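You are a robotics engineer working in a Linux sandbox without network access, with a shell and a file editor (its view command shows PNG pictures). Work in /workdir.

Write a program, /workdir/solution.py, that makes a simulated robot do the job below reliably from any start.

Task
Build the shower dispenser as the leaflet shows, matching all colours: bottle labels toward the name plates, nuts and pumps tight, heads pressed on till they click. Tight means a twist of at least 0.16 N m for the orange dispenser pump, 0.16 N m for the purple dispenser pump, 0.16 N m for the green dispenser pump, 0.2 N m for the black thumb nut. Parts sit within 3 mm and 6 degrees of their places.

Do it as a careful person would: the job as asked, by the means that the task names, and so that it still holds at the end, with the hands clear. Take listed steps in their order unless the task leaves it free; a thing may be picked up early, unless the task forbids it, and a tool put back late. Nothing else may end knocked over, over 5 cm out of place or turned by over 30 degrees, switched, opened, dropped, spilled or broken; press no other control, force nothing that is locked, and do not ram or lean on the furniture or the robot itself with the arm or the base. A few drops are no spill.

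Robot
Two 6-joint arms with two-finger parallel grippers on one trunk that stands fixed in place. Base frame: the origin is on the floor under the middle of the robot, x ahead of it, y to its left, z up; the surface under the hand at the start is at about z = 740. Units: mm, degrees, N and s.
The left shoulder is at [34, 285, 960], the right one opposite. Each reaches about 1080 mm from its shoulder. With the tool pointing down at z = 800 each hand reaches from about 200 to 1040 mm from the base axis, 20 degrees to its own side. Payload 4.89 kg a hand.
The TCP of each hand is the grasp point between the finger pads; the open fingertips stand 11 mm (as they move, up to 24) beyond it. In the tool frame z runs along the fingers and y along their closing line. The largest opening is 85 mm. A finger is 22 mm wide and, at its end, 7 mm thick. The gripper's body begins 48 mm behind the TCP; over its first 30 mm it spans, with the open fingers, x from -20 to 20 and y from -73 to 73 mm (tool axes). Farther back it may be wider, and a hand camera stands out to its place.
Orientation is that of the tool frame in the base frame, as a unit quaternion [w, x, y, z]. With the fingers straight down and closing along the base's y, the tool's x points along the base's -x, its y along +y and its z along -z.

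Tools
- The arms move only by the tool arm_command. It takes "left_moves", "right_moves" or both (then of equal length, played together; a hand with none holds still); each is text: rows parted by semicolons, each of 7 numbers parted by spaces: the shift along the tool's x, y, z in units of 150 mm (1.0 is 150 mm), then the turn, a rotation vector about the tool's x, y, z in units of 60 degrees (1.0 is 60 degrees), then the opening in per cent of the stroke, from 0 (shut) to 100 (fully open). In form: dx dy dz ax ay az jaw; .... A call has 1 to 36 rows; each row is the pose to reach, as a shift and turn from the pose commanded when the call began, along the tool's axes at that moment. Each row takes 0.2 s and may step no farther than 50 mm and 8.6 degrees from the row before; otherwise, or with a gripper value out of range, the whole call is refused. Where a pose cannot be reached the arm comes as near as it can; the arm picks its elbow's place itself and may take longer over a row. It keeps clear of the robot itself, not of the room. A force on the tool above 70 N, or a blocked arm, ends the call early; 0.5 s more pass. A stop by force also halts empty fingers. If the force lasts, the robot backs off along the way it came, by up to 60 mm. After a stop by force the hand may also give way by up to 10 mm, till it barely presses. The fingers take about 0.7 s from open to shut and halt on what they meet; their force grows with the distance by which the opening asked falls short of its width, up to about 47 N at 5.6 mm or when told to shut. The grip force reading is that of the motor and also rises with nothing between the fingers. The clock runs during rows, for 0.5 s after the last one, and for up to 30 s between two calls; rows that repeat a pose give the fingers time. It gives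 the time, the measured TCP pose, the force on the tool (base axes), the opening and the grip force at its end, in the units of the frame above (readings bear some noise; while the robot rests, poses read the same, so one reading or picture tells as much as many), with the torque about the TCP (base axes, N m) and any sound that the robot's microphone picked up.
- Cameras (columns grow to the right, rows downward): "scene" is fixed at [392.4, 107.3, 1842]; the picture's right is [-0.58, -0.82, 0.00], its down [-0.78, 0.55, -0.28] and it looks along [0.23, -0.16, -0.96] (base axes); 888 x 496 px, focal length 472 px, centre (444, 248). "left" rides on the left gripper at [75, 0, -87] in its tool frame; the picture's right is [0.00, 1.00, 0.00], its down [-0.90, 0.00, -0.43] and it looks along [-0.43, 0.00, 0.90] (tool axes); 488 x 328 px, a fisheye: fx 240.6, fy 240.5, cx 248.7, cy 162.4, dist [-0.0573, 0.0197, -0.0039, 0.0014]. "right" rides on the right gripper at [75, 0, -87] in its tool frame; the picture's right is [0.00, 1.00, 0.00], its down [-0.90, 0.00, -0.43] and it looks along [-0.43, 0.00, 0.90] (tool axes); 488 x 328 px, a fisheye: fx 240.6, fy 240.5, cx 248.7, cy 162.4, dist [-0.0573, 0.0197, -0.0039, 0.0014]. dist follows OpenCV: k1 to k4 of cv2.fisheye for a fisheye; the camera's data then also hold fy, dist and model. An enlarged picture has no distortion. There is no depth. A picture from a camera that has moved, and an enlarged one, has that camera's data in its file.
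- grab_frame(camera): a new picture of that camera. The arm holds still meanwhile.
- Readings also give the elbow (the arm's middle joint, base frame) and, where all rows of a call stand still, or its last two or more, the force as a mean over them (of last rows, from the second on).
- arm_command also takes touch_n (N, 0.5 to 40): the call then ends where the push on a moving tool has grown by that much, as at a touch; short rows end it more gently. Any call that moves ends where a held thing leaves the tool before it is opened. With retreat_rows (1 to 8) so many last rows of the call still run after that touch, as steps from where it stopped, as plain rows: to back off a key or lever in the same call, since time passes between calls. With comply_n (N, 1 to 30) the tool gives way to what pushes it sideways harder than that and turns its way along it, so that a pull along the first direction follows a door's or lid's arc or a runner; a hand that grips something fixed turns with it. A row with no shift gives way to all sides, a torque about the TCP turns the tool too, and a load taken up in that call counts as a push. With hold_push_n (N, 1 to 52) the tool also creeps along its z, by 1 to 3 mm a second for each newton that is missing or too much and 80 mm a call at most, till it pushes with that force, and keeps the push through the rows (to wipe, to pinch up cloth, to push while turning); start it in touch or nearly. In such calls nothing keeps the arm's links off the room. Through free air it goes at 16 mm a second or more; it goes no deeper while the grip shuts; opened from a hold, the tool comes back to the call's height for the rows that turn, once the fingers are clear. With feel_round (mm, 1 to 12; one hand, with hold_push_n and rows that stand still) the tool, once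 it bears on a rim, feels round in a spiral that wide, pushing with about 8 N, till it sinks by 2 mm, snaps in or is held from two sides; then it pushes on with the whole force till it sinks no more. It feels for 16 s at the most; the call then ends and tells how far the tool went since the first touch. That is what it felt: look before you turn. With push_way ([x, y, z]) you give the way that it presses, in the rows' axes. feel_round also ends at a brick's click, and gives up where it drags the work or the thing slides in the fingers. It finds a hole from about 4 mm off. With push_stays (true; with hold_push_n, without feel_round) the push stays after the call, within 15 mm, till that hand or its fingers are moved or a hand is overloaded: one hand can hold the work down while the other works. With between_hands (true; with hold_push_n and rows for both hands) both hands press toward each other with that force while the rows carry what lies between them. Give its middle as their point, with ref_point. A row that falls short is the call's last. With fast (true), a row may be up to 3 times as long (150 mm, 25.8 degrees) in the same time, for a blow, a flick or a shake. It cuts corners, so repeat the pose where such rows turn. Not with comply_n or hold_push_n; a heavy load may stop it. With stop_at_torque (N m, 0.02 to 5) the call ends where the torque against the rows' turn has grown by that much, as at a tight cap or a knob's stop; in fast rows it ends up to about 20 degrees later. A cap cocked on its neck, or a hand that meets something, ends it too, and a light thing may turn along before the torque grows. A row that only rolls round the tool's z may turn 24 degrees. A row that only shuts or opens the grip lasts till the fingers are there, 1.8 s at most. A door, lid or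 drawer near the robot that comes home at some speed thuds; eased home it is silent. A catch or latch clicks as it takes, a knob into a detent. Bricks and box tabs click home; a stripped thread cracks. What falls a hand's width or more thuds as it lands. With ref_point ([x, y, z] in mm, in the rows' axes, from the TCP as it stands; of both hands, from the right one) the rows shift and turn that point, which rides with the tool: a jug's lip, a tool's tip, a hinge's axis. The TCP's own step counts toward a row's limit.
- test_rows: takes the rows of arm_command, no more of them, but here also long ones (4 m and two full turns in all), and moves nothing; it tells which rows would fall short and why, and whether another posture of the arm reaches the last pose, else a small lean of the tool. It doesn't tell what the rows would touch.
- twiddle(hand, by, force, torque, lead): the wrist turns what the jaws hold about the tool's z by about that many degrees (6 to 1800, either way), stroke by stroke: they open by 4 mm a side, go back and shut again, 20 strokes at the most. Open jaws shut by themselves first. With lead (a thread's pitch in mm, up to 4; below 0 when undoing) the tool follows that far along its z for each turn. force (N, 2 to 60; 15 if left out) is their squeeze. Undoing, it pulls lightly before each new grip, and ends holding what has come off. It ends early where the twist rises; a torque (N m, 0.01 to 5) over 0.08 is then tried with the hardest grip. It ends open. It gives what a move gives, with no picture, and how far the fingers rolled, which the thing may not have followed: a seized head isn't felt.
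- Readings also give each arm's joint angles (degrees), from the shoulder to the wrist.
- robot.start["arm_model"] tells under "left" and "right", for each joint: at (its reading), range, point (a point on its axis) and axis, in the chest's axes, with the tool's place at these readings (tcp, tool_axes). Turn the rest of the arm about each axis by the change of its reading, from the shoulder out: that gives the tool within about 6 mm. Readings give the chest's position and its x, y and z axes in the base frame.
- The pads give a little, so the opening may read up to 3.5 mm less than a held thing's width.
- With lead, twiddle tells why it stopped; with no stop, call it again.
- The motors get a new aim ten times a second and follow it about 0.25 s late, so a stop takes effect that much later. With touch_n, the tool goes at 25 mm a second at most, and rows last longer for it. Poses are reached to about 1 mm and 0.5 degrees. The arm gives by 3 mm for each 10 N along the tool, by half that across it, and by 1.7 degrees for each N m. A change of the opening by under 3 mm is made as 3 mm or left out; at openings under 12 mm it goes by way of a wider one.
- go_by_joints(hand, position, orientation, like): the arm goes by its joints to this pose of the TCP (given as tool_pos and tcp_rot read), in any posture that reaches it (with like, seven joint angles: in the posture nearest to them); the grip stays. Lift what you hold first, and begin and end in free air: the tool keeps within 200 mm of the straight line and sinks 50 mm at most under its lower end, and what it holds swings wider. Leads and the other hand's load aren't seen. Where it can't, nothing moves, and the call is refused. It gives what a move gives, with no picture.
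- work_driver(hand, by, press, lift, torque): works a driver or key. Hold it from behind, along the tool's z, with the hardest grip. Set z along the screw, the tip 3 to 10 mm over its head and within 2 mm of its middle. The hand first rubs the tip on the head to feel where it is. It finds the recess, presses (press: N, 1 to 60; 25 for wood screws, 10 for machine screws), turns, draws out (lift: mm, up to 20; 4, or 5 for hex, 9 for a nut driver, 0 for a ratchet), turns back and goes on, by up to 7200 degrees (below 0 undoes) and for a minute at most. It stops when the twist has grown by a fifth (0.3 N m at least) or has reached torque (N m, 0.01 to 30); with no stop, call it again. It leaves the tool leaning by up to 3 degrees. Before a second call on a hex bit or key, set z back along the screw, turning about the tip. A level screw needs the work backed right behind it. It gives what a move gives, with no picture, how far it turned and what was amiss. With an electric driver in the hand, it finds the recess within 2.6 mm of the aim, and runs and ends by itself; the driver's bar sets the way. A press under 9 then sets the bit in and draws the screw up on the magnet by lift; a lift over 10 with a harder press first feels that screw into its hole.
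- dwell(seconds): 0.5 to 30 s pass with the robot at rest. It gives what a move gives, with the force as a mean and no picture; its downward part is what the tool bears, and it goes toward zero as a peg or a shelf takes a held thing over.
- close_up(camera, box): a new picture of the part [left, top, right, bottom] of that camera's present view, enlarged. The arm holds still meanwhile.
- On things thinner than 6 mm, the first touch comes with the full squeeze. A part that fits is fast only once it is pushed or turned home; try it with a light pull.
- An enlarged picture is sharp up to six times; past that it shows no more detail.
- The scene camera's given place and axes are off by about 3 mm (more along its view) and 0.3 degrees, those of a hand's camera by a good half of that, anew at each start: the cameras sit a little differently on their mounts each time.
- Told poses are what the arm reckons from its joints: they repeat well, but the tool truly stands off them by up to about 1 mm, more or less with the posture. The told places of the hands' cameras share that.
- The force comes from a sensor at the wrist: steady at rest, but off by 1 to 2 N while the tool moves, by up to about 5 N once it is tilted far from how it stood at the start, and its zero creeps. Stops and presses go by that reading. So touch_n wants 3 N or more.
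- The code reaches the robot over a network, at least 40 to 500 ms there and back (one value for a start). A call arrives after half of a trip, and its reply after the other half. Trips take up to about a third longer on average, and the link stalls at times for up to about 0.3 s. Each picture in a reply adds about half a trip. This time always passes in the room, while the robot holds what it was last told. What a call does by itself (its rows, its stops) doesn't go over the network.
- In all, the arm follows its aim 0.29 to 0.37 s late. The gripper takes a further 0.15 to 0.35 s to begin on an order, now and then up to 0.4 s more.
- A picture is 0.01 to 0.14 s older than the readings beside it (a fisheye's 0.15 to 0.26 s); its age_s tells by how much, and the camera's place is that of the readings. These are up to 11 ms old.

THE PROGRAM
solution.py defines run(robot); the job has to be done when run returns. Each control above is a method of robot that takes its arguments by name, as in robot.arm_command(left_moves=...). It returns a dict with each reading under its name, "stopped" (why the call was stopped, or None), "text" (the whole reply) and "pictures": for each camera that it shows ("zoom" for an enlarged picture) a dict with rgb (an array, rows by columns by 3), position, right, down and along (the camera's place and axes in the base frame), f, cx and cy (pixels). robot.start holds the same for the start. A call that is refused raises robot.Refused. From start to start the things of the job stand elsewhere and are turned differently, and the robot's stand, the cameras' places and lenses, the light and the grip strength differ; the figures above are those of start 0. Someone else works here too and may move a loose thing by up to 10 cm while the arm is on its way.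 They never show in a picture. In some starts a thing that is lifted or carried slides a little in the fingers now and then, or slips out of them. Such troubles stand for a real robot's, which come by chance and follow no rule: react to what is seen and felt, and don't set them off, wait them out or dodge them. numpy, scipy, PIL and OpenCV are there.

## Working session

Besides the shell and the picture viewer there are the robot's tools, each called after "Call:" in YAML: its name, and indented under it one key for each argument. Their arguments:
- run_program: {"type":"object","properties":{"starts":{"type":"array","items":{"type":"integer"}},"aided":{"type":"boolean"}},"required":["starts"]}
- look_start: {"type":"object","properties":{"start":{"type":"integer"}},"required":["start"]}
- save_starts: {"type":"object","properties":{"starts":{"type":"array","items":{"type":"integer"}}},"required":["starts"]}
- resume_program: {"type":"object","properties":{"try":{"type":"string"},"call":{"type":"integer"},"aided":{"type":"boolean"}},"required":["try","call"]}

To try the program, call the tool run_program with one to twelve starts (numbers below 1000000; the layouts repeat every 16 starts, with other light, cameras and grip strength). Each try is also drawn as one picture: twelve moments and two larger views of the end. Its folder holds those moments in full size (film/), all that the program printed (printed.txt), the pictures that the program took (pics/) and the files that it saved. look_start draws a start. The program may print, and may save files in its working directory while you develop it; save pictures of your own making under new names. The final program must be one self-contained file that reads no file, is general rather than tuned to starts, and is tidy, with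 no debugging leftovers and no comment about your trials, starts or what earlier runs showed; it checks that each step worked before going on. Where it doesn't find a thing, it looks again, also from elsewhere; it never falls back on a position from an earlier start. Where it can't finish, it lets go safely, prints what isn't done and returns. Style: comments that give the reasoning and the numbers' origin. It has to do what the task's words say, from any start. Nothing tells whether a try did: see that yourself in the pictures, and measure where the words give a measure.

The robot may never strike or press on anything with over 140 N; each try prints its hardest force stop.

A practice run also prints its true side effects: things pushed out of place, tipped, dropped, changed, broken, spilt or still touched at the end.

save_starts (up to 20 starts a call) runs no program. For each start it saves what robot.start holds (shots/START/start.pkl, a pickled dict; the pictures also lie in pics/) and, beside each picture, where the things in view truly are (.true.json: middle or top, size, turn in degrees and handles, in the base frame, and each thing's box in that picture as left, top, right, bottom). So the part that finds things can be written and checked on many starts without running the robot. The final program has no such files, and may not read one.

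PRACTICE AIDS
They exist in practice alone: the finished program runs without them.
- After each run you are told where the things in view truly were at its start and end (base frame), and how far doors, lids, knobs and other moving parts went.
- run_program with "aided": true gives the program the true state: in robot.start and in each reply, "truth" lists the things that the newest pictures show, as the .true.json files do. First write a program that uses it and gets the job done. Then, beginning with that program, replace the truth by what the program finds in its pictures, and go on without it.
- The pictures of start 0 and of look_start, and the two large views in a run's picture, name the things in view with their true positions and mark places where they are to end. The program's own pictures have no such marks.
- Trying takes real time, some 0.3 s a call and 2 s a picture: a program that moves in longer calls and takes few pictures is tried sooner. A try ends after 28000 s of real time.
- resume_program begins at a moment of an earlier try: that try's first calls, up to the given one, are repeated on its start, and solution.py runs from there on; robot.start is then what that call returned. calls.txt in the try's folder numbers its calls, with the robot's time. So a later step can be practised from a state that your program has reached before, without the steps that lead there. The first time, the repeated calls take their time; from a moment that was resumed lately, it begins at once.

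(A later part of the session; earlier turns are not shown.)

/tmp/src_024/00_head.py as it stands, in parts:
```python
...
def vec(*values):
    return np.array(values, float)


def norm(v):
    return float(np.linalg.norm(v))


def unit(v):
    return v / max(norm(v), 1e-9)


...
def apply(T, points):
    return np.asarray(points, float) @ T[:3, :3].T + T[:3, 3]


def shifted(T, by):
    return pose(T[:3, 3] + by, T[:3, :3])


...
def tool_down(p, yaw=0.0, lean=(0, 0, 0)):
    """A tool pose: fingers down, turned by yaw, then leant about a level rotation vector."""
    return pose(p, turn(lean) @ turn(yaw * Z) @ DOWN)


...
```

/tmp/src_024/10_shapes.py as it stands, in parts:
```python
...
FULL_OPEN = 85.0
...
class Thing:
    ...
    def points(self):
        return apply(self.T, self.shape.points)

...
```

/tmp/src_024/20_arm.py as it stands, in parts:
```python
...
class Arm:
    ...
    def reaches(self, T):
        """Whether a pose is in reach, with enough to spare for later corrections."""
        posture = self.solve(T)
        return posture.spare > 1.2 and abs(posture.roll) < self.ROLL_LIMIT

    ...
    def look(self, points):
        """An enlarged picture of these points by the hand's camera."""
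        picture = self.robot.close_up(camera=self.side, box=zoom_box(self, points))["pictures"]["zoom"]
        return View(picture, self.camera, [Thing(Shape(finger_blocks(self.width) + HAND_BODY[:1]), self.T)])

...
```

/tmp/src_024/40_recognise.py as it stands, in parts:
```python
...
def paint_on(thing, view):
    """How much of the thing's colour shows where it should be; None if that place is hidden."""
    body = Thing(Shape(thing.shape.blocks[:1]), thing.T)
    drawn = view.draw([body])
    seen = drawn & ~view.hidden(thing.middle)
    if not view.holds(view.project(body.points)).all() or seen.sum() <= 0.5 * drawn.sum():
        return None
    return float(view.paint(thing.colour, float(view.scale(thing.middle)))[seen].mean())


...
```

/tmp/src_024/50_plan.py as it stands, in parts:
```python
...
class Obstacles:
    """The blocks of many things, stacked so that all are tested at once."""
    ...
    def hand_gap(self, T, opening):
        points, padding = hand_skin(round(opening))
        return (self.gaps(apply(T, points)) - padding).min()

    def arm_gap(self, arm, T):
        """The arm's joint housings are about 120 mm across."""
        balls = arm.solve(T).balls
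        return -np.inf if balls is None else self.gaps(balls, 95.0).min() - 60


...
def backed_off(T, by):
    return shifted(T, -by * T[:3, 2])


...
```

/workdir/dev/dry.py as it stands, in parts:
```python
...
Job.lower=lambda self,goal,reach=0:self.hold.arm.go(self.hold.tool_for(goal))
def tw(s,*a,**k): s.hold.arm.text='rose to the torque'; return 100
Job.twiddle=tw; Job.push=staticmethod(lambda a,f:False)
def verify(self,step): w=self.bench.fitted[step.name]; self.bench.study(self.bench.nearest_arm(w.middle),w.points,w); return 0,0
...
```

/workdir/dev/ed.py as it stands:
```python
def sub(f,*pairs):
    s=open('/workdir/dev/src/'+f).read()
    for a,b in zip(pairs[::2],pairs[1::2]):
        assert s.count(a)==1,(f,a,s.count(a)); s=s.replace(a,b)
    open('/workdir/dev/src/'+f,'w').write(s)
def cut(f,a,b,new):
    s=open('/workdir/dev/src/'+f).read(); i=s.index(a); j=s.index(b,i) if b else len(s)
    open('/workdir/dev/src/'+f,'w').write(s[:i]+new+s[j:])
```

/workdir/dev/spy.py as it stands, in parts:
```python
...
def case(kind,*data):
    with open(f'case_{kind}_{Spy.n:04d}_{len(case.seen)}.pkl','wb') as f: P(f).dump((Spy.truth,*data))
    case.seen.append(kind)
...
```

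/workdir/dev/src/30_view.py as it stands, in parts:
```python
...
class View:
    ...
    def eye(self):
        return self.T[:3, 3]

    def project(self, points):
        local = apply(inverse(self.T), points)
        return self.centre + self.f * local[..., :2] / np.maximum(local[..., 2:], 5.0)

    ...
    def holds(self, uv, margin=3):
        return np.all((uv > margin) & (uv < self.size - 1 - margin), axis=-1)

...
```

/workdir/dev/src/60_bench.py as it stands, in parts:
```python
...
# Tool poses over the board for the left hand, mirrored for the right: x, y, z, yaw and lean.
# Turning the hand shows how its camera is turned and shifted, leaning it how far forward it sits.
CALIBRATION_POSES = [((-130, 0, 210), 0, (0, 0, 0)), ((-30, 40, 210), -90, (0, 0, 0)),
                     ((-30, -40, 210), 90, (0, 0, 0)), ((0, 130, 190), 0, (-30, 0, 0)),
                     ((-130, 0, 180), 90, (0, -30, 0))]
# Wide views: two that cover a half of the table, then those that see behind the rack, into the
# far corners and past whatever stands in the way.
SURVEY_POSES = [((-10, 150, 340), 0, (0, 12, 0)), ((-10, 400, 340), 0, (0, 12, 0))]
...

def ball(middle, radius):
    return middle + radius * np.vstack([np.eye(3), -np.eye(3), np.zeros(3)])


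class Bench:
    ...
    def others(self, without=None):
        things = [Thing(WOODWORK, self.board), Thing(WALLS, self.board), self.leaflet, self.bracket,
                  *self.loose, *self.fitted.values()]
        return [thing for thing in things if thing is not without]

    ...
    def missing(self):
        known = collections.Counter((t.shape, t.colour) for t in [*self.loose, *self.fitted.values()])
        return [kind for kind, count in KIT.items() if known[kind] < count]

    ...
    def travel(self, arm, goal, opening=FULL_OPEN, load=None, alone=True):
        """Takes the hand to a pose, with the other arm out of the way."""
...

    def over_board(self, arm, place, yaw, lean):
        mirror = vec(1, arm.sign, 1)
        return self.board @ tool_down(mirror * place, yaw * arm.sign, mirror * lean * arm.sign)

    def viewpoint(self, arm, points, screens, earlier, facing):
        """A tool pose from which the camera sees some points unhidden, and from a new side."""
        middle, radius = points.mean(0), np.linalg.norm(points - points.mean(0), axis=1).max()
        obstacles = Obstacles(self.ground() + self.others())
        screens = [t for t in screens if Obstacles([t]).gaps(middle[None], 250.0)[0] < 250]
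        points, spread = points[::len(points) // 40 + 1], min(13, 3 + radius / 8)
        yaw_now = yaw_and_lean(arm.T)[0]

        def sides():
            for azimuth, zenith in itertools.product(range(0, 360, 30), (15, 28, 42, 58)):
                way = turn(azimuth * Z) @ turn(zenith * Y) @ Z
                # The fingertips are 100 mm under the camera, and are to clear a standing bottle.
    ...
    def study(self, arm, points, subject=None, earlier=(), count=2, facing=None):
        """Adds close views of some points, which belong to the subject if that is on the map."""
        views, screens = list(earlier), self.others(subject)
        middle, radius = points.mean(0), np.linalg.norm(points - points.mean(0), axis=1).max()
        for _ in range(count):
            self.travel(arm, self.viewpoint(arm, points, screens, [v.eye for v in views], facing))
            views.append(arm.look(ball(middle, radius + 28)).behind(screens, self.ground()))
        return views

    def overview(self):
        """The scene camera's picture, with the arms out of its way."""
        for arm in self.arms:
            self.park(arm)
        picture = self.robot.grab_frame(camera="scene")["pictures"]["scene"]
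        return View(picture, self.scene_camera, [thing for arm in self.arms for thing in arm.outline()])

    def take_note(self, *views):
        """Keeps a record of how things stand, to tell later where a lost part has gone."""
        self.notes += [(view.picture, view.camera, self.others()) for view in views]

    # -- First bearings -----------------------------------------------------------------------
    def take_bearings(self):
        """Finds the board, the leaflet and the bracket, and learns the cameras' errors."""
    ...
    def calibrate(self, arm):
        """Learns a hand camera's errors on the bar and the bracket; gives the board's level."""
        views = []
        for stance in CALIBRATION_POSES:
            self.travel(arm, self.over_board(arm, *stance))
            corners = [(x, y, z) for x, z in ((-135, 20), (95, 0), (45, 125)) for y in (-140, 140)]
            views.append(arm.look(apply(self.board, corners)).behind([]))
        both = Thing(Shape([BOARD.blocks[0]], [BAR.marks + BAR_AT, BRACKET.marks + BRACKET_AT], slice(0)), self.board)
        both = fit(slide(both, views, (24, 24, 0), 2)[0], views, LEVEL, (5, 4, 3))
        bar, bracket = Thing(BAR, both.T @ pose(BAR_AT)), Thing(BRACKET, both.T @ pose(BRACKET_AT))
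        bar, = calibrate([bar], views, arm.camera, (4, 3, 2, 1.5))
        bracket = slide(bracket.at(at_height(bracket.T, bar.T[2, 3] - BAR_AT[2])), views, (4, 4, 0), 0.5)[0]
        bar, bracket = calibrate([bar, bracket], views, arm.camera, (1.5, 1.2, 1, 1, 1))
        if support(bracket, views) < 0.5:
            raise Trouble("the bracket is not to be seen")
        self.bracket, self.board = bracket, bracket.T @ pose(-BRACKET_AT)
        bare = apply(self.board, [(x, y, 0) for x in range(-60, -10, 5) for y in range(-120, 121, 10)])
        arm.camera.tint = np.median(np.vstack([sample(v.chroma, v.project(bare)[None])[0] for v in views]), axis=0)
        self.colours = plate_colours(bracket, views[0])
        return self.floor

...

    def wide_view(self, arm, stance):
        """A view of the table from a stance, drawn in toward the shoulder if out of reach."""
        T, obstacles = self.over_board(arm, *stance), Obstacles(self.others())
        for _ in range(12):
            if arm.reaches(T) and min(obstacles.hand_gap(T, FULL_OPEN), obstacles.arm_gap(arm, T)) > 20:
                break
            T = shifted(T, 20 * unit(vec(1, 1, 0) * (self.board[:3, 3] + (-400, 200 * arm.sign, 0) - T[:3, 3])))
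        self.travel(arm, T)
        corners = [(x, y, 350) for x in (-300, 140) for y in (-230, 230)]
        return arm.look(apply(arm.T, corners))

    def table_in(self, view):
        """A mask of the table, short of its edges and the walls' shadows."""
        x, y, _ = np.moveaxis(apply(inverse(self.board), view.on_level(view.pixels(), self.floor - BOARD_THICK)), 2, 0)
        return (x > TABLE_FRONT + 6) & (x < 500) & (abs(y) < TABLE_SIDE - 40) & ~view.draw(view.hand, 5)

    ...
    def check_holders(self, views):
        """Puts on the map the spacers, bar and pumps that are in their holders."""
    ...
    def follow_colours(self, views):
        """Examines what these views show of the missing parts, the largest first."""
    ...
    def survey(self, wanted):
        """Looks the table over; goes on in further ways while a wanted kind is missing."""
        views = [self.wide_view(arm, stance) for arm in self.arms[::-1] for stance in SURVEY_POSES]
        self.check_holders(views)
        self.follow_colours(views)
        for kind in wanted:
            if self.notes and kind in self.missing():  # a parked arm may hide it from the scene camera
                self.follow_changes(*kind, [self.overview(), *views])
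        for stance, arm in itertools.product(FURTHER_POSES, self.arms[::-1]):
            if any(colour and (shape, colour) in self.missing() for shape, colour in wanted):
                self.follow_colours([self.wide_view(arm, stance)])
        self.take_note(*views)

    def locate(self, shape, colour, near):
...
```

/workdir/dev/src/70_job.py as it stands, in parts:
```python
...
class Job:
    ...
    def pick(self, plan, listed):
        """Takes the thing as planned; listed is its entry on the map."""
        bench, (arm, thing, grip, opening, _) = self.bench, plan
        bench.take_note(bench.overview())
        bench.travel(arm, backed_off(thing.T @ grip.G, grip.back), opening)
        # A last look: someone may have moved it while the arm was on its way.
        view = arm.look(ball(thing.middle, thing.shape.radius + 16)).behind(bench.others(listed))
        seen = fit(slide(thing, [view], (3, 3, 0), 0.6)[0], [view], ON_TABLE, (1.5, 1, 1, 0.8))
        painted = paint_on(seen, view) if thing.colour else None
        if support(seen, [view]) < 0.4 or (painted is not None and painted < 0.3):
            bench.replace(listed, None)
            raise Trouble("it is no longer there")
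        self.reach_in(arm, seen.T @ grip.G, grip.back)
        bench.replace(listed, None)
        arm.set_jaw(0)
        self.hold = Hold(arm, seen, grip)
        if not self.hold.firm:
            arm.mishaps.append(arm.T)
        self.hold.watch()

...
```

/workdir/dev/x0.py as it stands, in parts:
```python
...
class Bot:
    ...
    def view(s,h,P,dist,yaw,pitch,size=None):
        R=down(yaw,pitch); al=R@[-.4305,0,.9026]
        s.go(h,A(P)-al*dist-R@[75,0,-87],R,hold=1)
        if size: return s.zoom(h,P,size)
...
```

View /tmp/a.png

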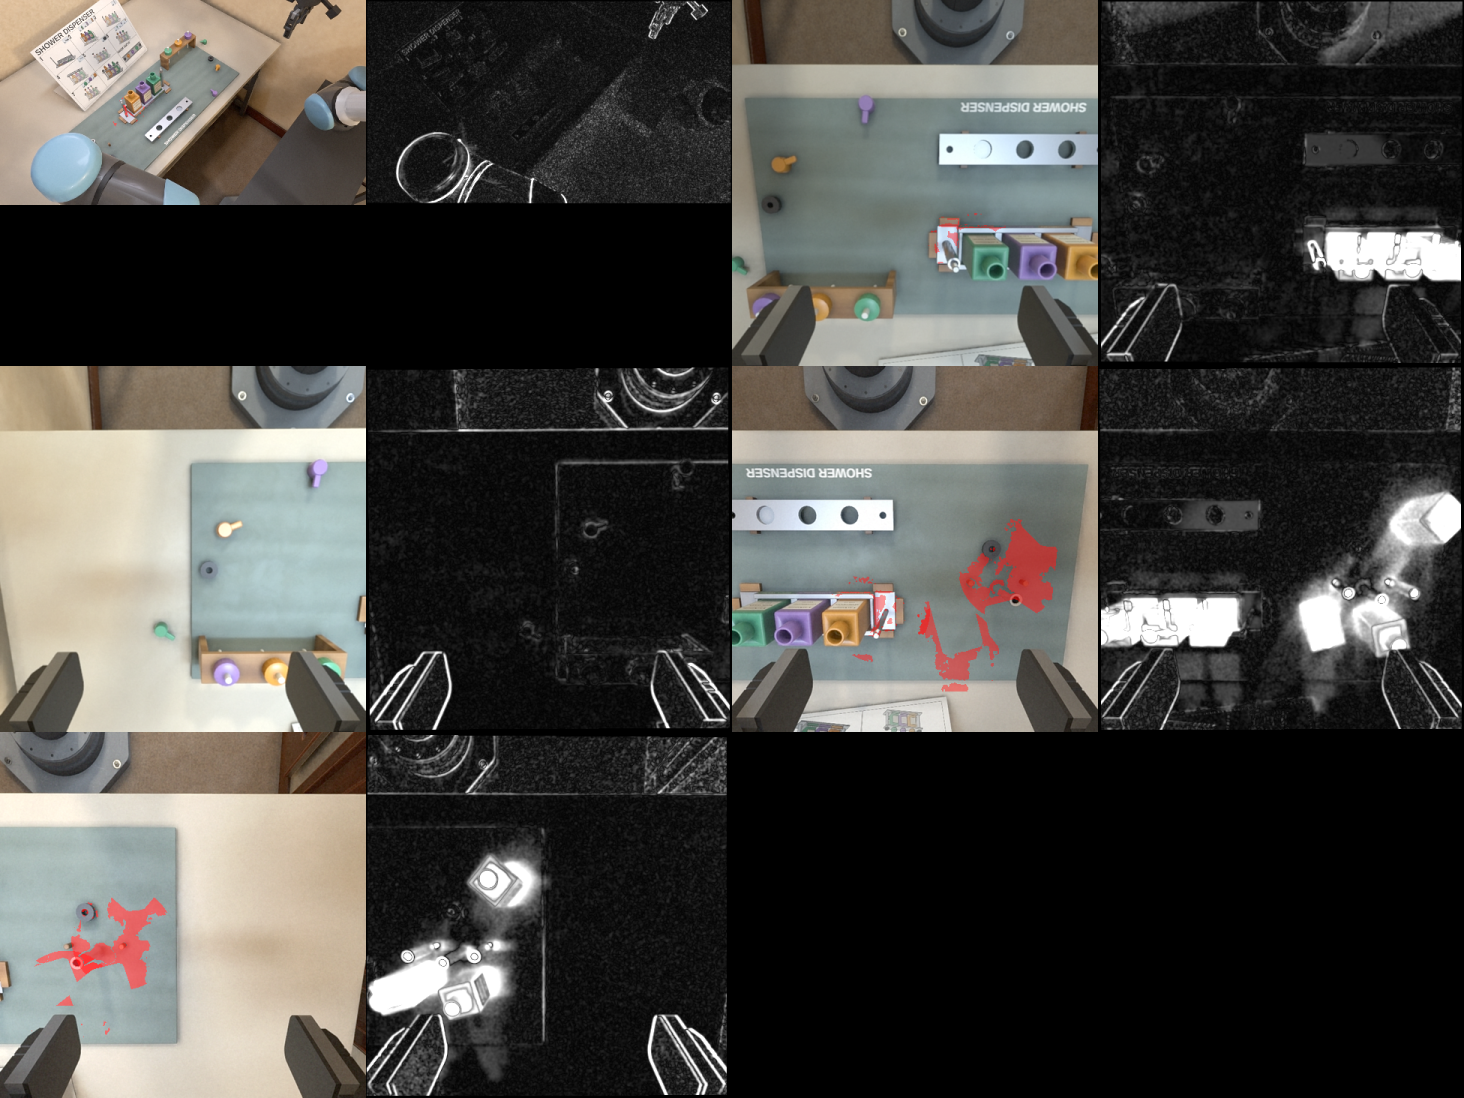

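```bash
cd /workdir/dev; cat > /tmp/e.py <<'E'
from ed import *
sub('60_bench.py',
'''    def take_note(self, *views):
        """Keeps a record of how things stand, to tell later where a lost part has gone."""
        self.notes += [(view.picture, view.camera, self.others()) for view in views]
''','''    def take_note(self, thing):
        """Keeps a record of how things stand before one is moved, to tell where it went if lost.

        A parked arm may hide it from the scene camera, and bare metal has no colour to go by.
        """
        views = ([] if thing.colour else self.wide_views()) + [self.overview()]
        self.notes += [(view.picture, view.camera, self.others()) for view in views]
''',
'''        views = [self.wide_view(arm, stance) for arm in self.arms[::-1] for stance in SURVEY_POSES]
        self.check_holders(views)''','''        views = self.wide_views()
        self.check_holders(views)''',
'''            if self.notes and kind in self.missing():  # a parked arm may hide it from the scene camera
''','''            if self.notes and kind in self.missing():
''',
'''                self.follow_colours([self.wide_view(arm, stance)])
        self.take_note(*views)
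''','''                self.follow_colours([self.wide_view(arm, stance)])
''',
'''    def table_in(self, view):''','''    def wide_views(self):
        return [self.wide_view(arm, stance) for arm in self.arms[::-1] for stance in SURVEY_POSES]

    def table_in(self, view):''',
'''def ball(middle, radius):
    return middle + radius * np.vstack([np.eye(3), -np.eye(3), np.zeros(3)])
''','''def ball(points, radius):
    """The points, each with six more at a distance round it."""
    return (points[..., None, :] + radius * np.vstack([np.eye(3), -np.eye(3), np.zeros(3)])).reshape(-1, 3)
''',
'''        middle, radius = points.mean(0), np.linalg.norm(points - points.mean(0), axis=1).max()
        obstacles''','''        middle = (points.min(0) + points.max(0)) / 2
        radius = np.linalg.norm(points - middle, axis=1).max()
        obstacles''',
'''        middle, radius = points.mean(0), np.linalg.norm(points - points.mean(0), axis=1).max()
        for _ in range(count):''','''        for _ in range(count):''',
'''arm.look(ball(middle, radius + 28))''','''arm.look(ball(points, 28))''',
'''# Turning the hand shows how its camera is turned and shifted, leaning it how far forward it sits.
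CALIBRATION_POSES = [((-130, 0, 210), 0, (0, 0, 0)), ((-30, 40, 210), -90, (0, 0, 0)),
                     ((-30, -40, 210), 90, (0, 0, 0)), ((0, 130, 190), 0, (-30, 0, 0)),
                     ((-130, 0, 180), 90, (0, -30, 0))]
''','''# A step sideways shows how its camera is turned, a turn how it is shifted, and a lean how far
# forward it sits.
CALIBRATION_POSES = [((-130, 80, 210), 0, (0, 0, 0)), ((-130, -80, 210), 0, (0, 0, 0)),
                     ((-130, 40, 210), -90, (0, 0, 0)), ((50, 40, 210), -90, (0, 0, 0)),
                     ((50, -40, 210), 90, (0, 0, 0)), ((-130, -40, 210), 90, (0, 0, 0)),
                     ((-130, 0, 180), 90, (0, -30, 0)), ((0, 130, 190), 0, (-30, 0, 0))]
''')
sub('40_recognise.py','''    if not view.holds(view.project(body.points)).all() or seen.sum() <= 0.5 * drawn.sum():''',
'''    if not view.holds(view.project(body.middle), 20) or seen.sum() <= 0.5 * drawn.sum():''')
sub('70_job.py','''        bench.take_note(bench.overview())
        bench.travel(arm, backed_off(thing''','''        bench.take_note(listed)
        bench.travel(arm, backed_off(thing''','''            bench.take_note(bench.overview())
''','''            bench.take_note(thing)
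''')
E
PYTHONPATH=. python3 /tmp/e.py; sed -i 's/def tw(s,\*a,\*\*k)/def tw(s,*a,**k)/; s/Job.push=staticmethod(lambda a,f:False)/Job.push=staticmethod(lambda a,f,stir=0:False)/' dry.py; ./build.sh; (python3 dry.py 0,1,2,3,4,5,6,7 > /tmp/o1 2>&1 & python3 dry.py 8,9,10,11,12,13,14,15 > /tmp/o2 2>&1; wait); grep -v "^      " /tmp/o1 /tmp/o2 | cut -c1-150
```

```text
2323 ../solution.py
/tmp/o1:   (added hidden head)
/tmp/o1:start 0 [635. -90.]
/tmp/o1:   done 14 clock 828 cpu 28
/tmp/o1:start 1 [635. -40.]
/tmp/o1:   done 14 clock 827 cpu 28
/tmp/o1:   (added hidden head)
/tmp/o1:start 2 [585. -40.]
/tmp/o1:   done 14 clock 820 cpu 30
/tmp/o1:start 3 [635.  60.]
/tmp/o1:   done 14 clock 832 cpu 29
/tmp/o1:start 4 [685. -40.]
/tmp/o1:   done 14 clock 853 cpu 28
/tmp/o1:start 5 [735.  10.]
/tmp/o1:   done 14 clock 882 cpu 24
/tmp/o1:start 6 [635. -40.]
/tmp/o1:   done 14 clock 860 cpu 28
/tmp/o1:start 7 [635.  10.]
/tmp/o1:   done 14 clock 813 cpu 30
/tmp/o2:start 8 [585. 110.]
/tmp/o2:   done 14 clock 850 cpu 33
/tmp/o2:start 9 [585. -40.]
/tmp/o2:   done 14 clock 833 cpu 31
/tmp/o2:Traceback (most recent call last):
/tmp/o2:  File "/workdir/solution.py", line 2308, in build
/tmp/o2:    self.bench.take_bearings()
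/tmp/o2:    ~~~~~~~~~~~~~~~~~~~~~~~~^^
/tmp/o2:  File "/workdir/dev/dry.py", line 71, in bearings
/tmp/o2:    for st in CALIBRATION_POSES: b.travel(arm,b.over_board(arm,*st))
/tmp/o2:  File "/workdir/solution.py", line 1534, in travel
/tmp/o2:    raise Trouble(f"no way for the {arm.side} arm")
/tmp/o2:solution.Trouble: no way for the left arm
/tmp/o2:start 10 [735. -40.]
/tmp/o2:   done 0 clock 23 cpu 0
/tmp/o2:start 11 [635.  10.]
/tmp/o2:   done 14 clock 797 cpu 29
/tmp/o2:Traceback (most recent call last):
/tmp/o2:  File "/workdir/solution.py", line 2308, in build
/tmp/o2:    self.bench.take_bearings()
/tmp/o2:    ~~~~~~~~~~~~~~~~~~~~~~~~^^
/tmp/o2:  File "/workdir/dev/dry.py", line 71, in bearings
/tmp/o2:    for st in CALIBRATION_POSES: b.travel(arm,b.over_board(arm,*st))
/tmp/o2:  File "/workdir/solution.py", line 1534, in travel
/tmp/o2:    raise Trouble(f"no way for the {arm.side} arm")
/tmp/o2:solution.Trouble: no way for the left arm
/tmp/o2:start 12 [735. -40.]
/tmp/o2:   done 0 clock 23 cpu 0
/tmp/o2:Traceback (most recent call last):
/tmp/o2:  File "/workdir/solution.py", line 2308, in build
/tmp/o2:    self.bench.take_bearings()
/tmp/o2:    ~~~~~~~~~~~~~~~~~~~~~~~~^^
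/tmp/o2:  File "/workdir/dev/dry.py", line 71, in bearings
/tmp/o2:    for st in CALIBRATION_POSES: b.travel(arm,b.over_board(arm,*st))
/tmp/o2:  File "/workdir/solution.py", line 1534, in travel
/tmp/o2:    raise Trouble(f"no way for the {arm.side} arm")
/tmp/o2:solution.Trouble: no way for the left arm
/tmp/o2:start 13 [735. -40.]
/tmp/o2:   done 0 clock 23 cpu 0
/tmp/o2:start 14 [585. -40.]
/tmp/o2:   done 14 clock 819 cpu 32
/tmp/o2:start 15 [685.  60.]
/tmp/o2:   done 14 clock 844 cpu 26
```

```bash
cd /workdir/dev; cat > /tmp/e.py <<'E'
from ed import *
cut('60_bench.py','    def over_board(self, arm, place, yaw, lean):','    def viewpoint(self','''    def go_over_board(self, arm, place, yaw, lean):
        """Takes the hand to a stance over the board, drawn in toward the shoulder if out of reach."""
        mirror, obstacles = vec(1, arm.sign, 1), Obstacles(self.others())
        T = self.board @ tool_down(mirror * place, yaw * arm.sign, mirror * lean * arm.sign)
        inward = 20 * unit(vec(1, 1, 0) * (apply(self.board, (-400, 200 * arm.sign, 0)) - T[:3, 3]))
        for _ in range(12):
            if arm.reaches(T) and min(obstacles.hand_gap(T, FULL_OPEN), obstacles.arm_gap(arm, T)) > 20:
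                break
            T = shifted(T, inward)
        self.travel(arm, T)

''')
cut('60_bench.py','    def wide_view(self, arm, stance):','    def wide_views(self','''    def wide_view(self, arm, stance):
        self.go_over_board(arm, *stance)
        corners = [(x, y, 350) for x in (-300, 140) for y in (-230, 230)]
        return arm.look(apply(arm.T, corners))

''')
sub('60_bench.py','''            self.travel(arm, self.over_board(arm, *stance))
            corners''','''            self.go_over_board(arm, *stance)
            corners''',
'''CALIBRATION_POSES = [((-130, 80, 210), 0, (0, 0, 0)), ((-130, -80, 210), 0, (0, 0, 0)),
                     ((-130, 40, 210), -90, (0, 0, 0)), ((50, 40, 210), -90, (0, 0, 0)),
                     ((50, -40, 210), 90, (0, 0, 0)), ((-130, -40, 210), 90, (0, 0, 0)),
''','''CALIBRATION_POSES = [((-130, 90, 210), 0, (0, 0, 0)), ((-130, -70, 210), 0, (0, 0, 0)),
                     ((-140, 40, 210), -90, (0, 0, 0)), ((30, 40, 210), -90, (0, 0, 0)),
                     ((30, -30, 210), 90, (0, 0, 0)), ((-140, -30, 210), 90, (0, 0, 0)),
''')
E
PYTHONPATH=. python3 /tmp/e.py; sed -i 's/b.travel(arm,b.over_board(arm,\*st))/b.go_over_board(arm,*st); VERB and print(apply(inverse(B),arm.T[:3,3]).round())/' dry.py; ./build.sh; (python3 dry.py 10,12,13,5 > /tmp/o1 2>&1 & python3 dry.py 10,8 v > /tmp/o2 2>&1; wait); grep -v "^      " /tmp/o1 /tmp/o2 | cut -c1-150
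cat > /tmp/h.py <<'E'
_cal=calibrate
def calibrate(things,views,camera,widths):
    case('cal',things,views,widths); return _cal(things,views,camera,widths)
def build(self): self.bench.take_bearings()
Job.build=build
E
./build.sh spy.py hooks.py /tmp/h.py
```

```text
2324 ../solution.py
/tmp/o1:start 10 [735. -40.]
/tmp/o1:   done 14 clock 919 cpu 23
/tmp/o1:start 12 [735. -40.]
/tmp/o1:   done 14 clock 865 cpu 26
/tmp/o1:start 13 [735. -40.]
/tmp/o1:   done 14 clock 914 cpu 24
/tmp/o1:start 5 [735.  10.]
/tmp/o1:   done 14 clock 882 cpu 25
/tmp/o2:start 10 [735. -40.]
/tmp/o2:[-130.   90.  210.]
/tmp/o2:[-130.  -70.  210.]
/tmp/o2:[-140.   40.  210.]
/tmp/o2:[ 30.  40. 210.]
/tmp/o2:[ 30. -30. 210.]
/tmp/o2:[-140.  -30.  210.]
/tmp/o2:[-130.    0.  180.]
/tmp/o2:[  0. 130. 190.]
/tmp/o2:[-130.  -90.  210.]
/tmp/o2:[-130.   70.  210.]
/tmp/o2:[-140.  -40.  210.]
/tmp/o2:[ 30. -40. 210.]
/tmp/o2:[ 30.  30. 210.]
/tmp/o2:[-140.   30.  210.]
/tmp/o2:[-130.    0.  180.]
/tmp/o2:[   0. -130.  190.]
/tmp/o2:   done 14 clock 919 cpu 23
/tmp/o2:start 8 [585. 110.]
/tmp/o2:[-130.   90.  210.]
/tmp/o2:[-130.  -70.  210.]
/tmp/o2:[-140.   40.  210.]
/tmp/o2:[ 30.  40. 210.]
/tmp/o2:[ 30. -30. 210.]
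/tmp/o2:[-140.  -30.  210.]
/tmp/o2:[-130.    0.  180.]
/tmp/o2:[  0. 130. 190.]
/tmp/o2:[-130.  -90.  210.]
/tmp/o2:[-130.   70.  210.]
/tmp/o2:[-140.  -40.  210.]
/tmp/o2:[ 30. -40. 210.]
/tmp/o2:[ 30.  30. 210.]
/tmp/o2:[-140.   30.  210.]
/tmp/o2:[-130.    0.  180.]
/tmp/o2:[   0. -130.  190.]
/tmp/o2:   done 14 clock 850 cpu 34
2497 ../solution.py
```

Call:
run_program:
  starts: [104,99,112,110,101,106,105,111]
  aided: true

```text
start 104: the program ran to its end; ended at 107 s after 45 calls; force stops 0; side effects: none; picture: runs/025_start104/film.png
truly, at the start (base frame, mm): orange dispenser bottle middle [695.0, 305.0, 809.0], turned -90.0 degrees; purple dispenser bottle middle [643.0, 428.0, 809.0], turned -150.0 degrees; green dispenser bottle middle [445.0, 322.0, 809.0], turned 158.0 degrees; dispenser spacer tube middle [585.0, 420.0, 796.0], turned -90.0 degrees; dispenser spacer tube middle [585.0, 340.0, 796.0], turned -90.0 degrees; dispenser lock bar middle [490.0, 110.0, 765.0], turned -90.0 degrees; orange dispenser pump middle [695.0, -170.0, 809.0], turned -90.0 degrees; orange pump head middle [632.0, -185.0, 758.0], turned -25.0 degrees; purple dispenser pump middle [695.0, -236.0, 809.0], turned -90.0 degrees; purple pump head middle [747.0, -134.0, 758.0], turned 90.0 degrees; green dispenser pump middle [695.0, -104.0, 809.0], turned -90.0 degrees; green pump head middle [470.0, -267.0, 758.0], turned -8.0 degrees; black thumb nut middle [631.0, 349.0, 756.0], turned -46.0 degrees; black thumb nut middle [548.0, -296.0, 752.0], turned 175.0 degrees; dispenser parts board middle [585.0, 110.0, 782.0], turned -90.0 degrees; dispenser bracket middle [630.0, 110.0, 809.0], turned -90.0 degrees
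truly, at the end (base frame, mm): orange dispenser bottle middle [695.0, 305.0, 809.0], turned -90.0 degrees; purple dispenser bottle middle [643.0, 428.0, 809.0], turned -150.0 degrees; green dispenser bottle middle [445.0, 322.0, 809.0], turned 158.0 degrees; dispenser spacer tube middle [585.0, 420.0, 796.0], turned -90.0 degrees; dispenser spacer tube middle [585.0, 340.0, 796.0], turned -90.0 degrees; dispenser lock bar middle [490.0, 110.0, 765.0], turned -90.0 degrees; orange dispenser pump middle [695.0, -170.0, 809.0], turned -90.0 degrees; orange pump head middle [632.0, -185.0, 758.0], turned -25.0 degrees; purple dispenser pump middle [695.0, -236.0, 809.0], turned -90.0 degrees; purple pump head middle [747.0, -134.0, 758.0], turned 90.0 degrees; green dispenser pump middle [695.0, -104.0, 809.0], turned -90.0 degrees; green pump head middle [470.0, -267.0, 758.0], turned -8.0 degrees; black thumb nut middle [631.0, 349.0, 756.0], turned -46.0 degrees; black thumb nut middle [548.0, -296.0, 752.0], turned 175.0 degrees
Not done: orange bottle, purple bottle, green bottle, right spacer, left spacer, lock bar, left nut, right nut, orange pump, purple pump, green pump, orange head, purple head, green head
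clock 106.8 calls 45

start 99: the program ran to its end; ended at 99 s after 45 calls; force stops 0; side effects: none; picture: runs/025_start99/film.png
truly, at the start (base frame, mm): orange dispenser bottle middle [688.0, 261.0, 809.0], turned -11.0 degrees; purple dispenser bottle middle [722.0, 520.0, 762.0], turned 125.0 degrees; green dispenser bottle middle [784.0, 381.0, 809.0], turned 43.0 degrees; dispenser spacer tube middle [635.0, 370.0, 796.0], turned -90.0 degrees; dispenser spacer tube middle [635.0, 290.0, 796.0], turned -90.0 degrees; dispenser lock bar middle [540.0, 60.0, 765.0], turned -90.0 degrees; orange dispenser pump middle [745.0, -220.0, 809.0], turned -90.0 degrees; orange pump head middle [586.0, -279.0, 758.0], turned 139.0 degrees; purple dispenser pump middle [745.0, -286.0, 809.0], turned -90.0 degrees; purple pump head middle [474.0, 27.0, 758.0], turned 27.0 degrees; green dispenser pump middle [745.0, -154.0, 809.0], turned -90.0 degrees; green pump head middle [657.0, -371.0, 749.0], turned -136.0 degrees; black thumb nut middle [508.0, 394.0, 756.0], turned 82.0 degrees; black thumb nut middle [647.0, -186.0, 756.0], turned -1.0 degrees; dispenser parts board middle [635.0, 60.0, 782.0], turned -90.0 degrees; dispenser bracket middle [680.0, 60.0, 809.0], turned -90.0 degrees
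truly, at the end (base frame, mm): orange dispenser bottle middle [688.0, 261.0, 809.0], turned -11.0 degrees; purple dispenser bottle middle [722.0, 520.0, 762.0], turned 125.0 degrees; green dispenser bottle middle [784.0, 381.0, 809.0], turned 43.0 degrees; dispenser spacer tube middle [635.0, 370.0, 796.0], turned -90.0 degrees; dispenser spacer tube middle [635.0, 290.0, 796.0], turned -90.0 degrees; dispenser lock bar middle [540.0, 60.0, 765.0], turned -90.0 degrees; orange dispenser pump middle [745.0, -220.0, 809.0], turned -90.0 degrees; orange pump head middle [586.0, -279.0, 758.0], turned 139.0 degrees; purple dispenser pump middle [745.0, -286.0, 809.0], turned -90.0 degrees; purple pump head middle [474.0, 27.0, 758.0], turned 27.0 degrees; green dispenser pump middle [745.0, -154.0, 809.0], turned -90.0 degrees; green pump head middle [657.0, -371.0, 749.0], turned -136.0 degrees; black thumb nut middle [508.0, 394.0, 756.0], turned 82.0 degrees; black thumb nut middle [647.0, -186.0, 756.0], turned -1.0 degrees
Not done: orange bottle, purple bottle, green bottle, right spacer, left spacer, lock bar, left nut, right nut, orange pump, purple pump, green pump, orange head, purple head, green head
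clock 98.7 calls 45

start 112: the program ran to its end; ended at 97 s after 45 calls; force stops 0; side effects: none; picture: runs/025_start112/film.png
truly, at the start (base frame, mm): orange dispenser bottle middle [531.0, 77.0, 809.0], turned 67.0 degrees; purple dispenser bottle middle [601.0, 291.0, 809.0], turned 132.0 degrees; green dispenser bottle middle [471.0, 197.0, 809.0], turned -111.0 degrees; dispenser spacer tube middle [635.0, 220.0, 796.0], turned -90.0 degrees; dispenser spacer tube middle [635.0, 140.0, 796.0], turned -90.0 degrees; dispenser lock bar middle [540.0, -90.0, 765.0], turned -90.0 degrees; orange dispenser pump middle [745.0, -370.0, 809.0], turned -90.0 degrees; orange pump head middle [744.0, -524.0, 749.0], turned -120.0 degrees; purple dispenser pump middle [745.0, -436.0, 809.0], turned -90.0 degrees; purple pump head middle [786.0, -338.0, 758.0], turned -176.0 degrees; green dispenser pump middle [745.0, -304.0, 809.0], turned -90.0 degrees; green pump head middle [610.0, -343.0, 758.0], turned -95.0 degrees; black thumb nut middle [463.0, 23.0, 752.0], turned 31.0 degrees; black thumb nut middle [544.0, -446.0, 756.0], turned 134.0 degrees; dispenser parts board middle [635.0, -90.0, 782.0], turned -90.0 degrees; dispenser bracket middle [680.0, -90.0, 809.0], turned -90.0 degrees
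truly, at the end (base frame, mm): orange dispenser bottle middle [531.0, 77.0, 809.0], turned 67.0 degrees; purple dispenser bottle middle [601.0, 291.0, 809.0], turned 132.0 degrees; green dispenser bottle middle [471.0, 197.0, 809.0], turned -111.0 degrees; dispenser spacer tube middle [635.0, 220.0, 796.0], turned -90.0 degrees; dispenser spacer tube middle [635.0, 140.0, 796.0], turned -90.0 degrees; dispenser lock bar middle [540.0, -90.0, 765.0], turned -90.0 degrees; orange dispenser pump middle [745.0, -370.0, 809.0], turned -90.0 degrees; orange pump head middle [744.0, -524.0, 749.0], turned -120.0 degrees; purple dispenser pump middle [745.0, -436.0, 809.0], turned -90.0 degrees; purple pump head middle [786.0, -338.0, 758.0], turned -176.0 degrees; green dispenser pump middle [745.0, -304.0, 809.0], turned -90.0 degrees; green pump head middle [610.0, -343.0, 758.0], turned -95.0 degrees; black thumb nut middle [463.0, 23.0, 752.0], turned 31.0 degrees; black thumb nut middle [544.0, -446.0, 756.0], turned 134.0 degrees
Not done: orange bottle, purple bottle, green bottle, right spacer, left spacer, lock bar, left nut, right nut, orange pump, purple pump, green pump, orange head, purple head, green head
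clock 96.9 calls 45

start 110: the program ran to its end; ended at 100 s after 45 calls; force stops 0; side effects: none; picture: runs/025_start110/film.png
truly, at the start (base frame, mm): orange dispenser bottle middle [726.0, 143.0, 809.0], turned -80.0 degrees; purple dispenser bottle middle [634.0, 317.0, 809.0], turned 169.0 degrees; green dispenser bottle middle [825.0, 279.0, 762.0], turned 117.0 degrees; dispenser spacer tube middle [585.0, 270.0, 796.0], turned -90.0 degrees; dispenser spacer tube middle [585.0, 190.0, 796.0], turned -90.0 degrees; dispenser lock bar middle [490.0, -40.0, 765.0], turned -90.0 degrees; orange dispenser pump middle [695.0, -320.0, 809.0], turned -90.0 degrees; orange pump head middle [615.0, -327.0, 758.0], turned 93.0 degrees; purple dispenser pump middle [695.0, -386.0, 809.0], turned -90.0 degrees; purple pump head middle [428.0, -265.0, 758.0], turned 160.0 degrees; green dispenser pump middle [695.0, -254.0, 809.0], turned -90.0 degrees; green pump head middle [563.0, -479.0, 749.0], turned -57.0 degrees; black thumb nut middle [627.0, 179.0, 756.0], turned -10.0 degrees; black thumb nut middle [489.0, -273.0, 756.0], turned 117.0 degrees; dispenser bracket middle [630.0, -40.0, 809.0], turned -90.0 degrees; dispenser parts board middle [585.0, -40.0, 782.0], turned -90.0 degrees
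truly, at the end (base frame, mm): orange dispenser bottle middle [726.0, 143.0, 809.0], turned -80.0 degrees; purple dispenser bottle middle [634.0, 317.0, 809.0], turned 169.0 degrees; green dispenser bottle middle [825.0, 279.0, 762.0], turned 117.0 degrees; dispenser spacer tube middle [585.0, 270.0, 796.0], turned -90.0 degrees; dispenser spacer tube middle [585.0, 190.0, 796.0], turned -90.0 degrees; dispenser lock bar middle [490.0, -40.0, 765.0], turned -90.0 degrees; orange dispenser pump middle [695.0, -320.0, 809.0], turned -90.0 degrees; orange pump head middle [615.0, -327.0, 758.0], turned 93.0 degrees; purple dispenser pump middle [695.0, -386.0, 809.0], turned -90.0 degrees; purple pump head middle [428.0, -265.0, 758.0], turned 160.0 degrees; green dispenser pump middle [695.0, -254.0, 809.0], turned -90.0 degrees; green pump head middle [563.0, -479.0, 749.0], turned -57.0 degrees; black thumb nut middle [627.0, 179.0, 756.0], turned -10.0 degrees; black thumb nut middle [489.0, -273.0, 756.0], turned 117.0 degrees
Not done: orange bottle, purple bottle, green bottle, right spacer, left spacer, lock bar, left nut, right nut, orange pump, purple pump, green pump, orange head, purple head, green head
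clock 99.5 calls 45

start 101: the program ran to its end; ended at 110 s after 45 calls; force stops 0; side effects: none; picture: runs/025_start101/film.png
truly, at the start (base frame, mm): orange dispenser bottle middle [629.0, 196.0, 809.0], turned -172.0 degrees; purple dispenser bottle middle [655.0, 339.0, 809.0], turned 52.0 degrees; green dispenser bottle middle [791.0, 281.0, 809.0], turned 116.0 degrees; dispenser spacer tube middle [735.0, 320.0, 796.0], turned -90.0 degrees; dispenser spacer tube middle [735.0, 240.0, 796.0], turned -90.0 degrees; dispenser lock bar middle [640.0, 10.0, 765.0], turned -90.0 degrees; orange dispenser pump middle [845.0, -270.0, 809.0], turned -90.0 degrees; orange pump head middle [704.0, -330.0, 758.0], turned -90.0 degrees; purple dispenser pump middle [845.0, -336.0, 809.0], turned -90.0 degrees; purple pump head middle [566.0, -41.0, 749.0], turned 60.0 degrees; green dispenser pump middle [845.0, -204.0, 809.0], turned -90.0 degrees; green pump head middle [631.0, -236.0, 758.0], turned 140.0 degrees; black thumb nut middle [555.0, 282.0, 752.0], turned -83.0 degrees; black thumb nut middle [653.0, -319.0, 756.0], turned -81.0 degrees; dispenser parts board middle [735.0, 10.0, 782.0], turned -90.0 degrees; dispenser bracket middle [780.0, 10.0, 809.0], turned -90.0 degrees
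truly, at the end (base frame, mm): orange dispenser bottle middle [629.0, 196.0, 809.0], turned -172.0 degrees; purple dispenser bottle middle [655.0, 339.0, 809.0], turned 52.0 degrees; green dispenser bottle middle [791.0, 281.0, 809.0], turned 116.0 degrees; dispenser spacer tube middle [735.0, 320.0, 796.0], turned -90.0 degrees; dispenser spacer tube middle [735.0, 240.0, 796.0], turned -90.0 degrees; dispenser lock bar middle [640.0, 10.0, 765.0], turned -90.0 degrees; orange dispenser pump middle [845.0, -270.0, 809.0], turned -90.0 degrees; orange pump head middle [704.0, -330.0, 758.0], turned -90.0 degrees; purple dispenser pump middle [845.0, -336.0, 809.0], turned -90.0 degrees; purple pump head middle [566.0, -41.0, 749.0], turned 60.0 degrees; green dispenser pump middle [845.0, -204.0, 809.0], turned -90.0 degrees; green pump head middle [631.0, -236.0, 758.0], turned 140.0 degrees; black thumb nut middle [555.0, 282.0, 752.0], turned -83.0 degrees; black thumb nut middle [653.0, -319.0, 756.0], turned -81.0 degrees
Not done: orange bottle, purple bottle, green bottle, right spacer, left spacer, lock bar, left nut, right nut, orange pump, purple pump, green pump, orange head, purple head, green head
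clock 109.8 calls 45

start 106: the program ran to its end; ended at 116 s after 45 calls; force stops 0; side effects: none; picture: runs/025_start106/film.png
truly, at the start (base frame, mm): orange dispenser bottle middle [794.0, 122.0, 809.0], turned 66.0 degrees; purple dispenser bottle middle [618.0, 304.0, 809.0], turned 164.0 degrees; green dispenser bottle middle [894.0, 333.0, 809.0], turned 114.0 degrees; dispenser spacer tube middle [735.0, 270.0, 796.0], turned -90.0 degrees; dispenser spacer tube middle [735.0, 190.0, 796.0], turned -90.0 degrees; dispenser lock bar middle [640.0, -40.0, 765.0], turned -90.0 degrees; orange dispenser pump middle [845.0, -320.0, 809.0], turned -90.0 degrees; orange pump head middle [700.0, -407.0, 758.0], turned 9.0 degrees; purple dispenser pump middle [845.0, -386.0, 809.0], turned -90.0 degrees; purple pump head middle [578.0, -178.0, 758.0], turned -106.0 degrees; green dispenser pump middle [845.0, -254.0, 809.0], turned -90.0 degrees; green pump head middle [806.0, -445.0, 749.0], turned -59.0 degrees; black thumb nut middle [813.0, 230.0, 756.0], turned 115.0 degrees; black thumb nut middle [648.0, -440.0, 749.0], turned 99.0 degrees; dispenser parts board middle [735.0, -40.0, 782.0], turned -90.0 degrees; dispenser bracket middle [780.0, -40.0, 809.0], turned -90.0 degrees
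truly, at the end (base frame, mm): orange dispenser bottle middle [794.0, 122.0, 809.0], turned 66.0 degrees; purple dispenser bottle middle [618.0, 304.0, 809.0], turned 164.0 degrees; green dispenser bottle middle [894.0, 333.0, 809.0], turned 114.0 degrees; dispenser spacer tube middle [735.0, 270.0, 796.0], turned -90.0 degrees; dispenser spacer tube middle [735.0, 190.0, 796.0], turned -90.0 degrees; dispenser lock bar middle [640.0, -40.0, 765.0], turned -90.0 degrees; orange dispenser pump middle [845.0, -320.0, 809.0], turned -90.0 degrees; orange pump head middle [700.0, -407.0, 758.0], turned 9.0 degrees; purple dispenser pump middle [845.0, -386.0, 809.0], turned -90.0 degrees; purple pump head middle [578.0, -178.0, 758.0], turned -106.0 degrees; green dispenser pump middle [845.0, -254.0, 809.0], turned -90.0 degrees; green pump head middle [806.0, -445.0, 749.0], turned -59.0 degrees; black thumb nut middle [813.0, 230.0, 756.0], turned 115.0 degrees; black thumb nut middle [648.0, -440.0, 749.0], turned 99.0 degrees
Not done: orange bottle, purple bottle, green bottle, right spacer, left spacer, lock bar, left nut, right nut, orange pump, purple pump, green pump, orange head, purple head, green head
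clock 115.6 calls 45

start 105: the program ran to its end; ended at 103 s after 45 calls; force stops 0; side effects: none; picture: runs/025_start105/film.png
truly, at the start (base frame, mm): orange dispenser bottle middle [532.0, 141.0, 809.0], turned 9.0 degrees; purple dispenser bottle middle [817.0, 312.0, 762.0], turned 42.0 degrees; green dispenser bottle middle [502.0, 241.0, 809.0], turned 99.0 degrees; dispenser spacer tube middle [585.0, 270.0, 796.0], turned -90.0 degrees; dispenser spacer tube middle [585.0, 190.0, 796.0], turned -90.0 degrees; dispenser lock bar middle [490.0, -40.0, 765.0], turned -90.0 degrees; orange dispenser pump middle [695.0, -320.0, 809.0], turned -90.0 degrees; orange pump head middle [588.0, -422.0, 758.0], turned -111.0 degrees; purple dispenser pump middle [695.0, -386.0, 809.0], turned -90.0 degrees; purple pump head middle [404.0, -137.0, 749.0], turned -111.0 degrees; green dispenser pump middle [695.0, -254.0, 809.0], turned -90.0 degrees; green pump head middle [489.0, -296.0, 758.0], turned 37.0 degrees; black thumb nut middle [434.0, 164.0, 756.0], turned 9.0 degrees; black thumb nut middle [482.0, -349.0, 756.0], turned -117.0 degrees; dispenser parts board middle [585.0, -40.0, 782.0], turned -90.0 degrees; dispenser bracket middle [630.0, -40.0, 809.0], turned -90.0 degrees
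truly, at the end (base frame, mm): orange dispenser bottle middle [532.0, 141.0, 809.0], turned 9.0 degrees; purple dispenser bottle middle [817.0, 312.0, 762.0], turned 42.0 degrees; green dispenser bottle middle [502.0, 241.0, 809.0], turned 99.0 degrees; dispenser spacer tube middle [585.0, 270.0, 796.0], turned -90.0 degrees; dispenser spacer tube middle [585.0, 190.0, 796.0], turned -90.0 degrees; dispenser lock bar middle [490.0, -40.0, 765.0], turned -90.0 degrees; orange dispenser pump middle [695.0, -320.0, 809.0], turned -90.0 degrees; orange pump head middle [588.0, -422.0, 758.0], turned -111.0 degrees; purple dispenser pump middle [695.0, -386.0, 809.0], turned -90.0 degrees; purple pump head middle [404.0, -137.0, 749.0], turned -111.0 degrees; green dispenser pump middle [695.0, -254.0, 809.0], turned -90.0 degrees; green pump head middle [489.0, -296.0, 758.0], turned 37.0 degrees; black thumb nut middle [434.0, 164.0, 756.0], turned 9.0 degrees; black thumb nut middle [482.0, -349.0, 756.0], turned -117.0 degrees
Not done: orange bottle, purple bottle, green bottle, right spacer, left spacer, lock bar, left nut, right nut, orange pump, purple pump, green pump, orange head, purple head, green head
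clock 102.9 calls 45

start 111: the program ran to its end; ended at 100 s after 45 calls; force stops 0; side effects: none; picture: runs/025_start111/film.png
truly, at the start (base frame, mm): orange dispenser bottle middle [622.0, 243.0, 809.0], turned 65.0 degrees; purple dispenser bottle middle [619.0, 433.0, 809.0], turned 103.0 degrees; green dispenser bottle middle [784.0, 274.0, 809.0], turned -175.0 degrees; dispenser spacer tube middle [685.0, 370.0, 796.0], turned -90.0 degrees; dispenser spacer tube middle [685.0, 290.0, 796.0], turned -90.0 degrees; dispenser lock bar middle [590.0, 60.0, 765.0], turned -90.0 degrees; orange dispenser pump middle [795.0, -220.0, 809.0], turned -90.0 degrees; purple dispenser pump middle [795.0, -286.0, 809.0], turned -90.0 degrees; purple pump head middle [511.0, 56.0, 749.0], turned 48.0 degrees; green dispenser pump middle [795.0, -154.0, 809.0], turned -90.0 degrees; green pump head middle [699.0, -286.0, 758.0], turned -60.0 degrees; black thumb nut middle [510.0, 197.0, 749.0], turned 109.0 degrees; black thumb nut middle [627.0, -175.0, 756.0], turned 18.0 degrees; dispenser parts board middle [685.0, 60.0, 782.0], turned -90.0 degrees; dispenser bracket middle [730.0, 60.0, 809.0], turned -90.0 degrees
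truly, at the end (base frame, mm): orange dispenser bottle middle [622.0, 243.0, 809.0], turned 65.0 degrees; purple dispenser bottle middle [619.0, 433.0, 809.0], turned 103.0 degrees; green dispenser bottle middle [784.0, 274.0, 809.0], turned -175.0 degrees; dispenser spacer tube middle [685.0, 370.0, 796.0], turned -90.0 degrees; dispenser spacer tube middle [685.0, 290.0, 796.0], turned -90.0 degrees; dispenser lock bar middle [590.0, 60.0, 765.0], turned -90.0 degrees; orange dispenser pump middle [795.0, -220.0, 809.0], turned -90.0 degrees; orange pump head middle [798.0, -340.0, 749.0], turned -98.0 degrees; purple dispenser pump middle [795.0, -286.0, 809.0], turned -90.0 degrees; purple pump head middle [511.0, 56.0, 749.0], turned 48.0 degrees; green dispenser pump middle [795.0, -154.0, 809.0], turned -90.0 degrees; green pump head middle [699.0, -286.0, 758.0], turned -60.0 degrees; black thumb nut middle [510.0, 197.0, 749.0], turned 109.0 degrees; black thumb nut middle [627.0, -175.0, 756.0], turned 18.0 degrees
Not done: orange bottle, purple bottle, green bottle, right spacer, left spacer, lock bar, left nut, right nut, orange pump, purple pump, green pump, orange head, purple head, green head
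clock 99.7 calls 45
```

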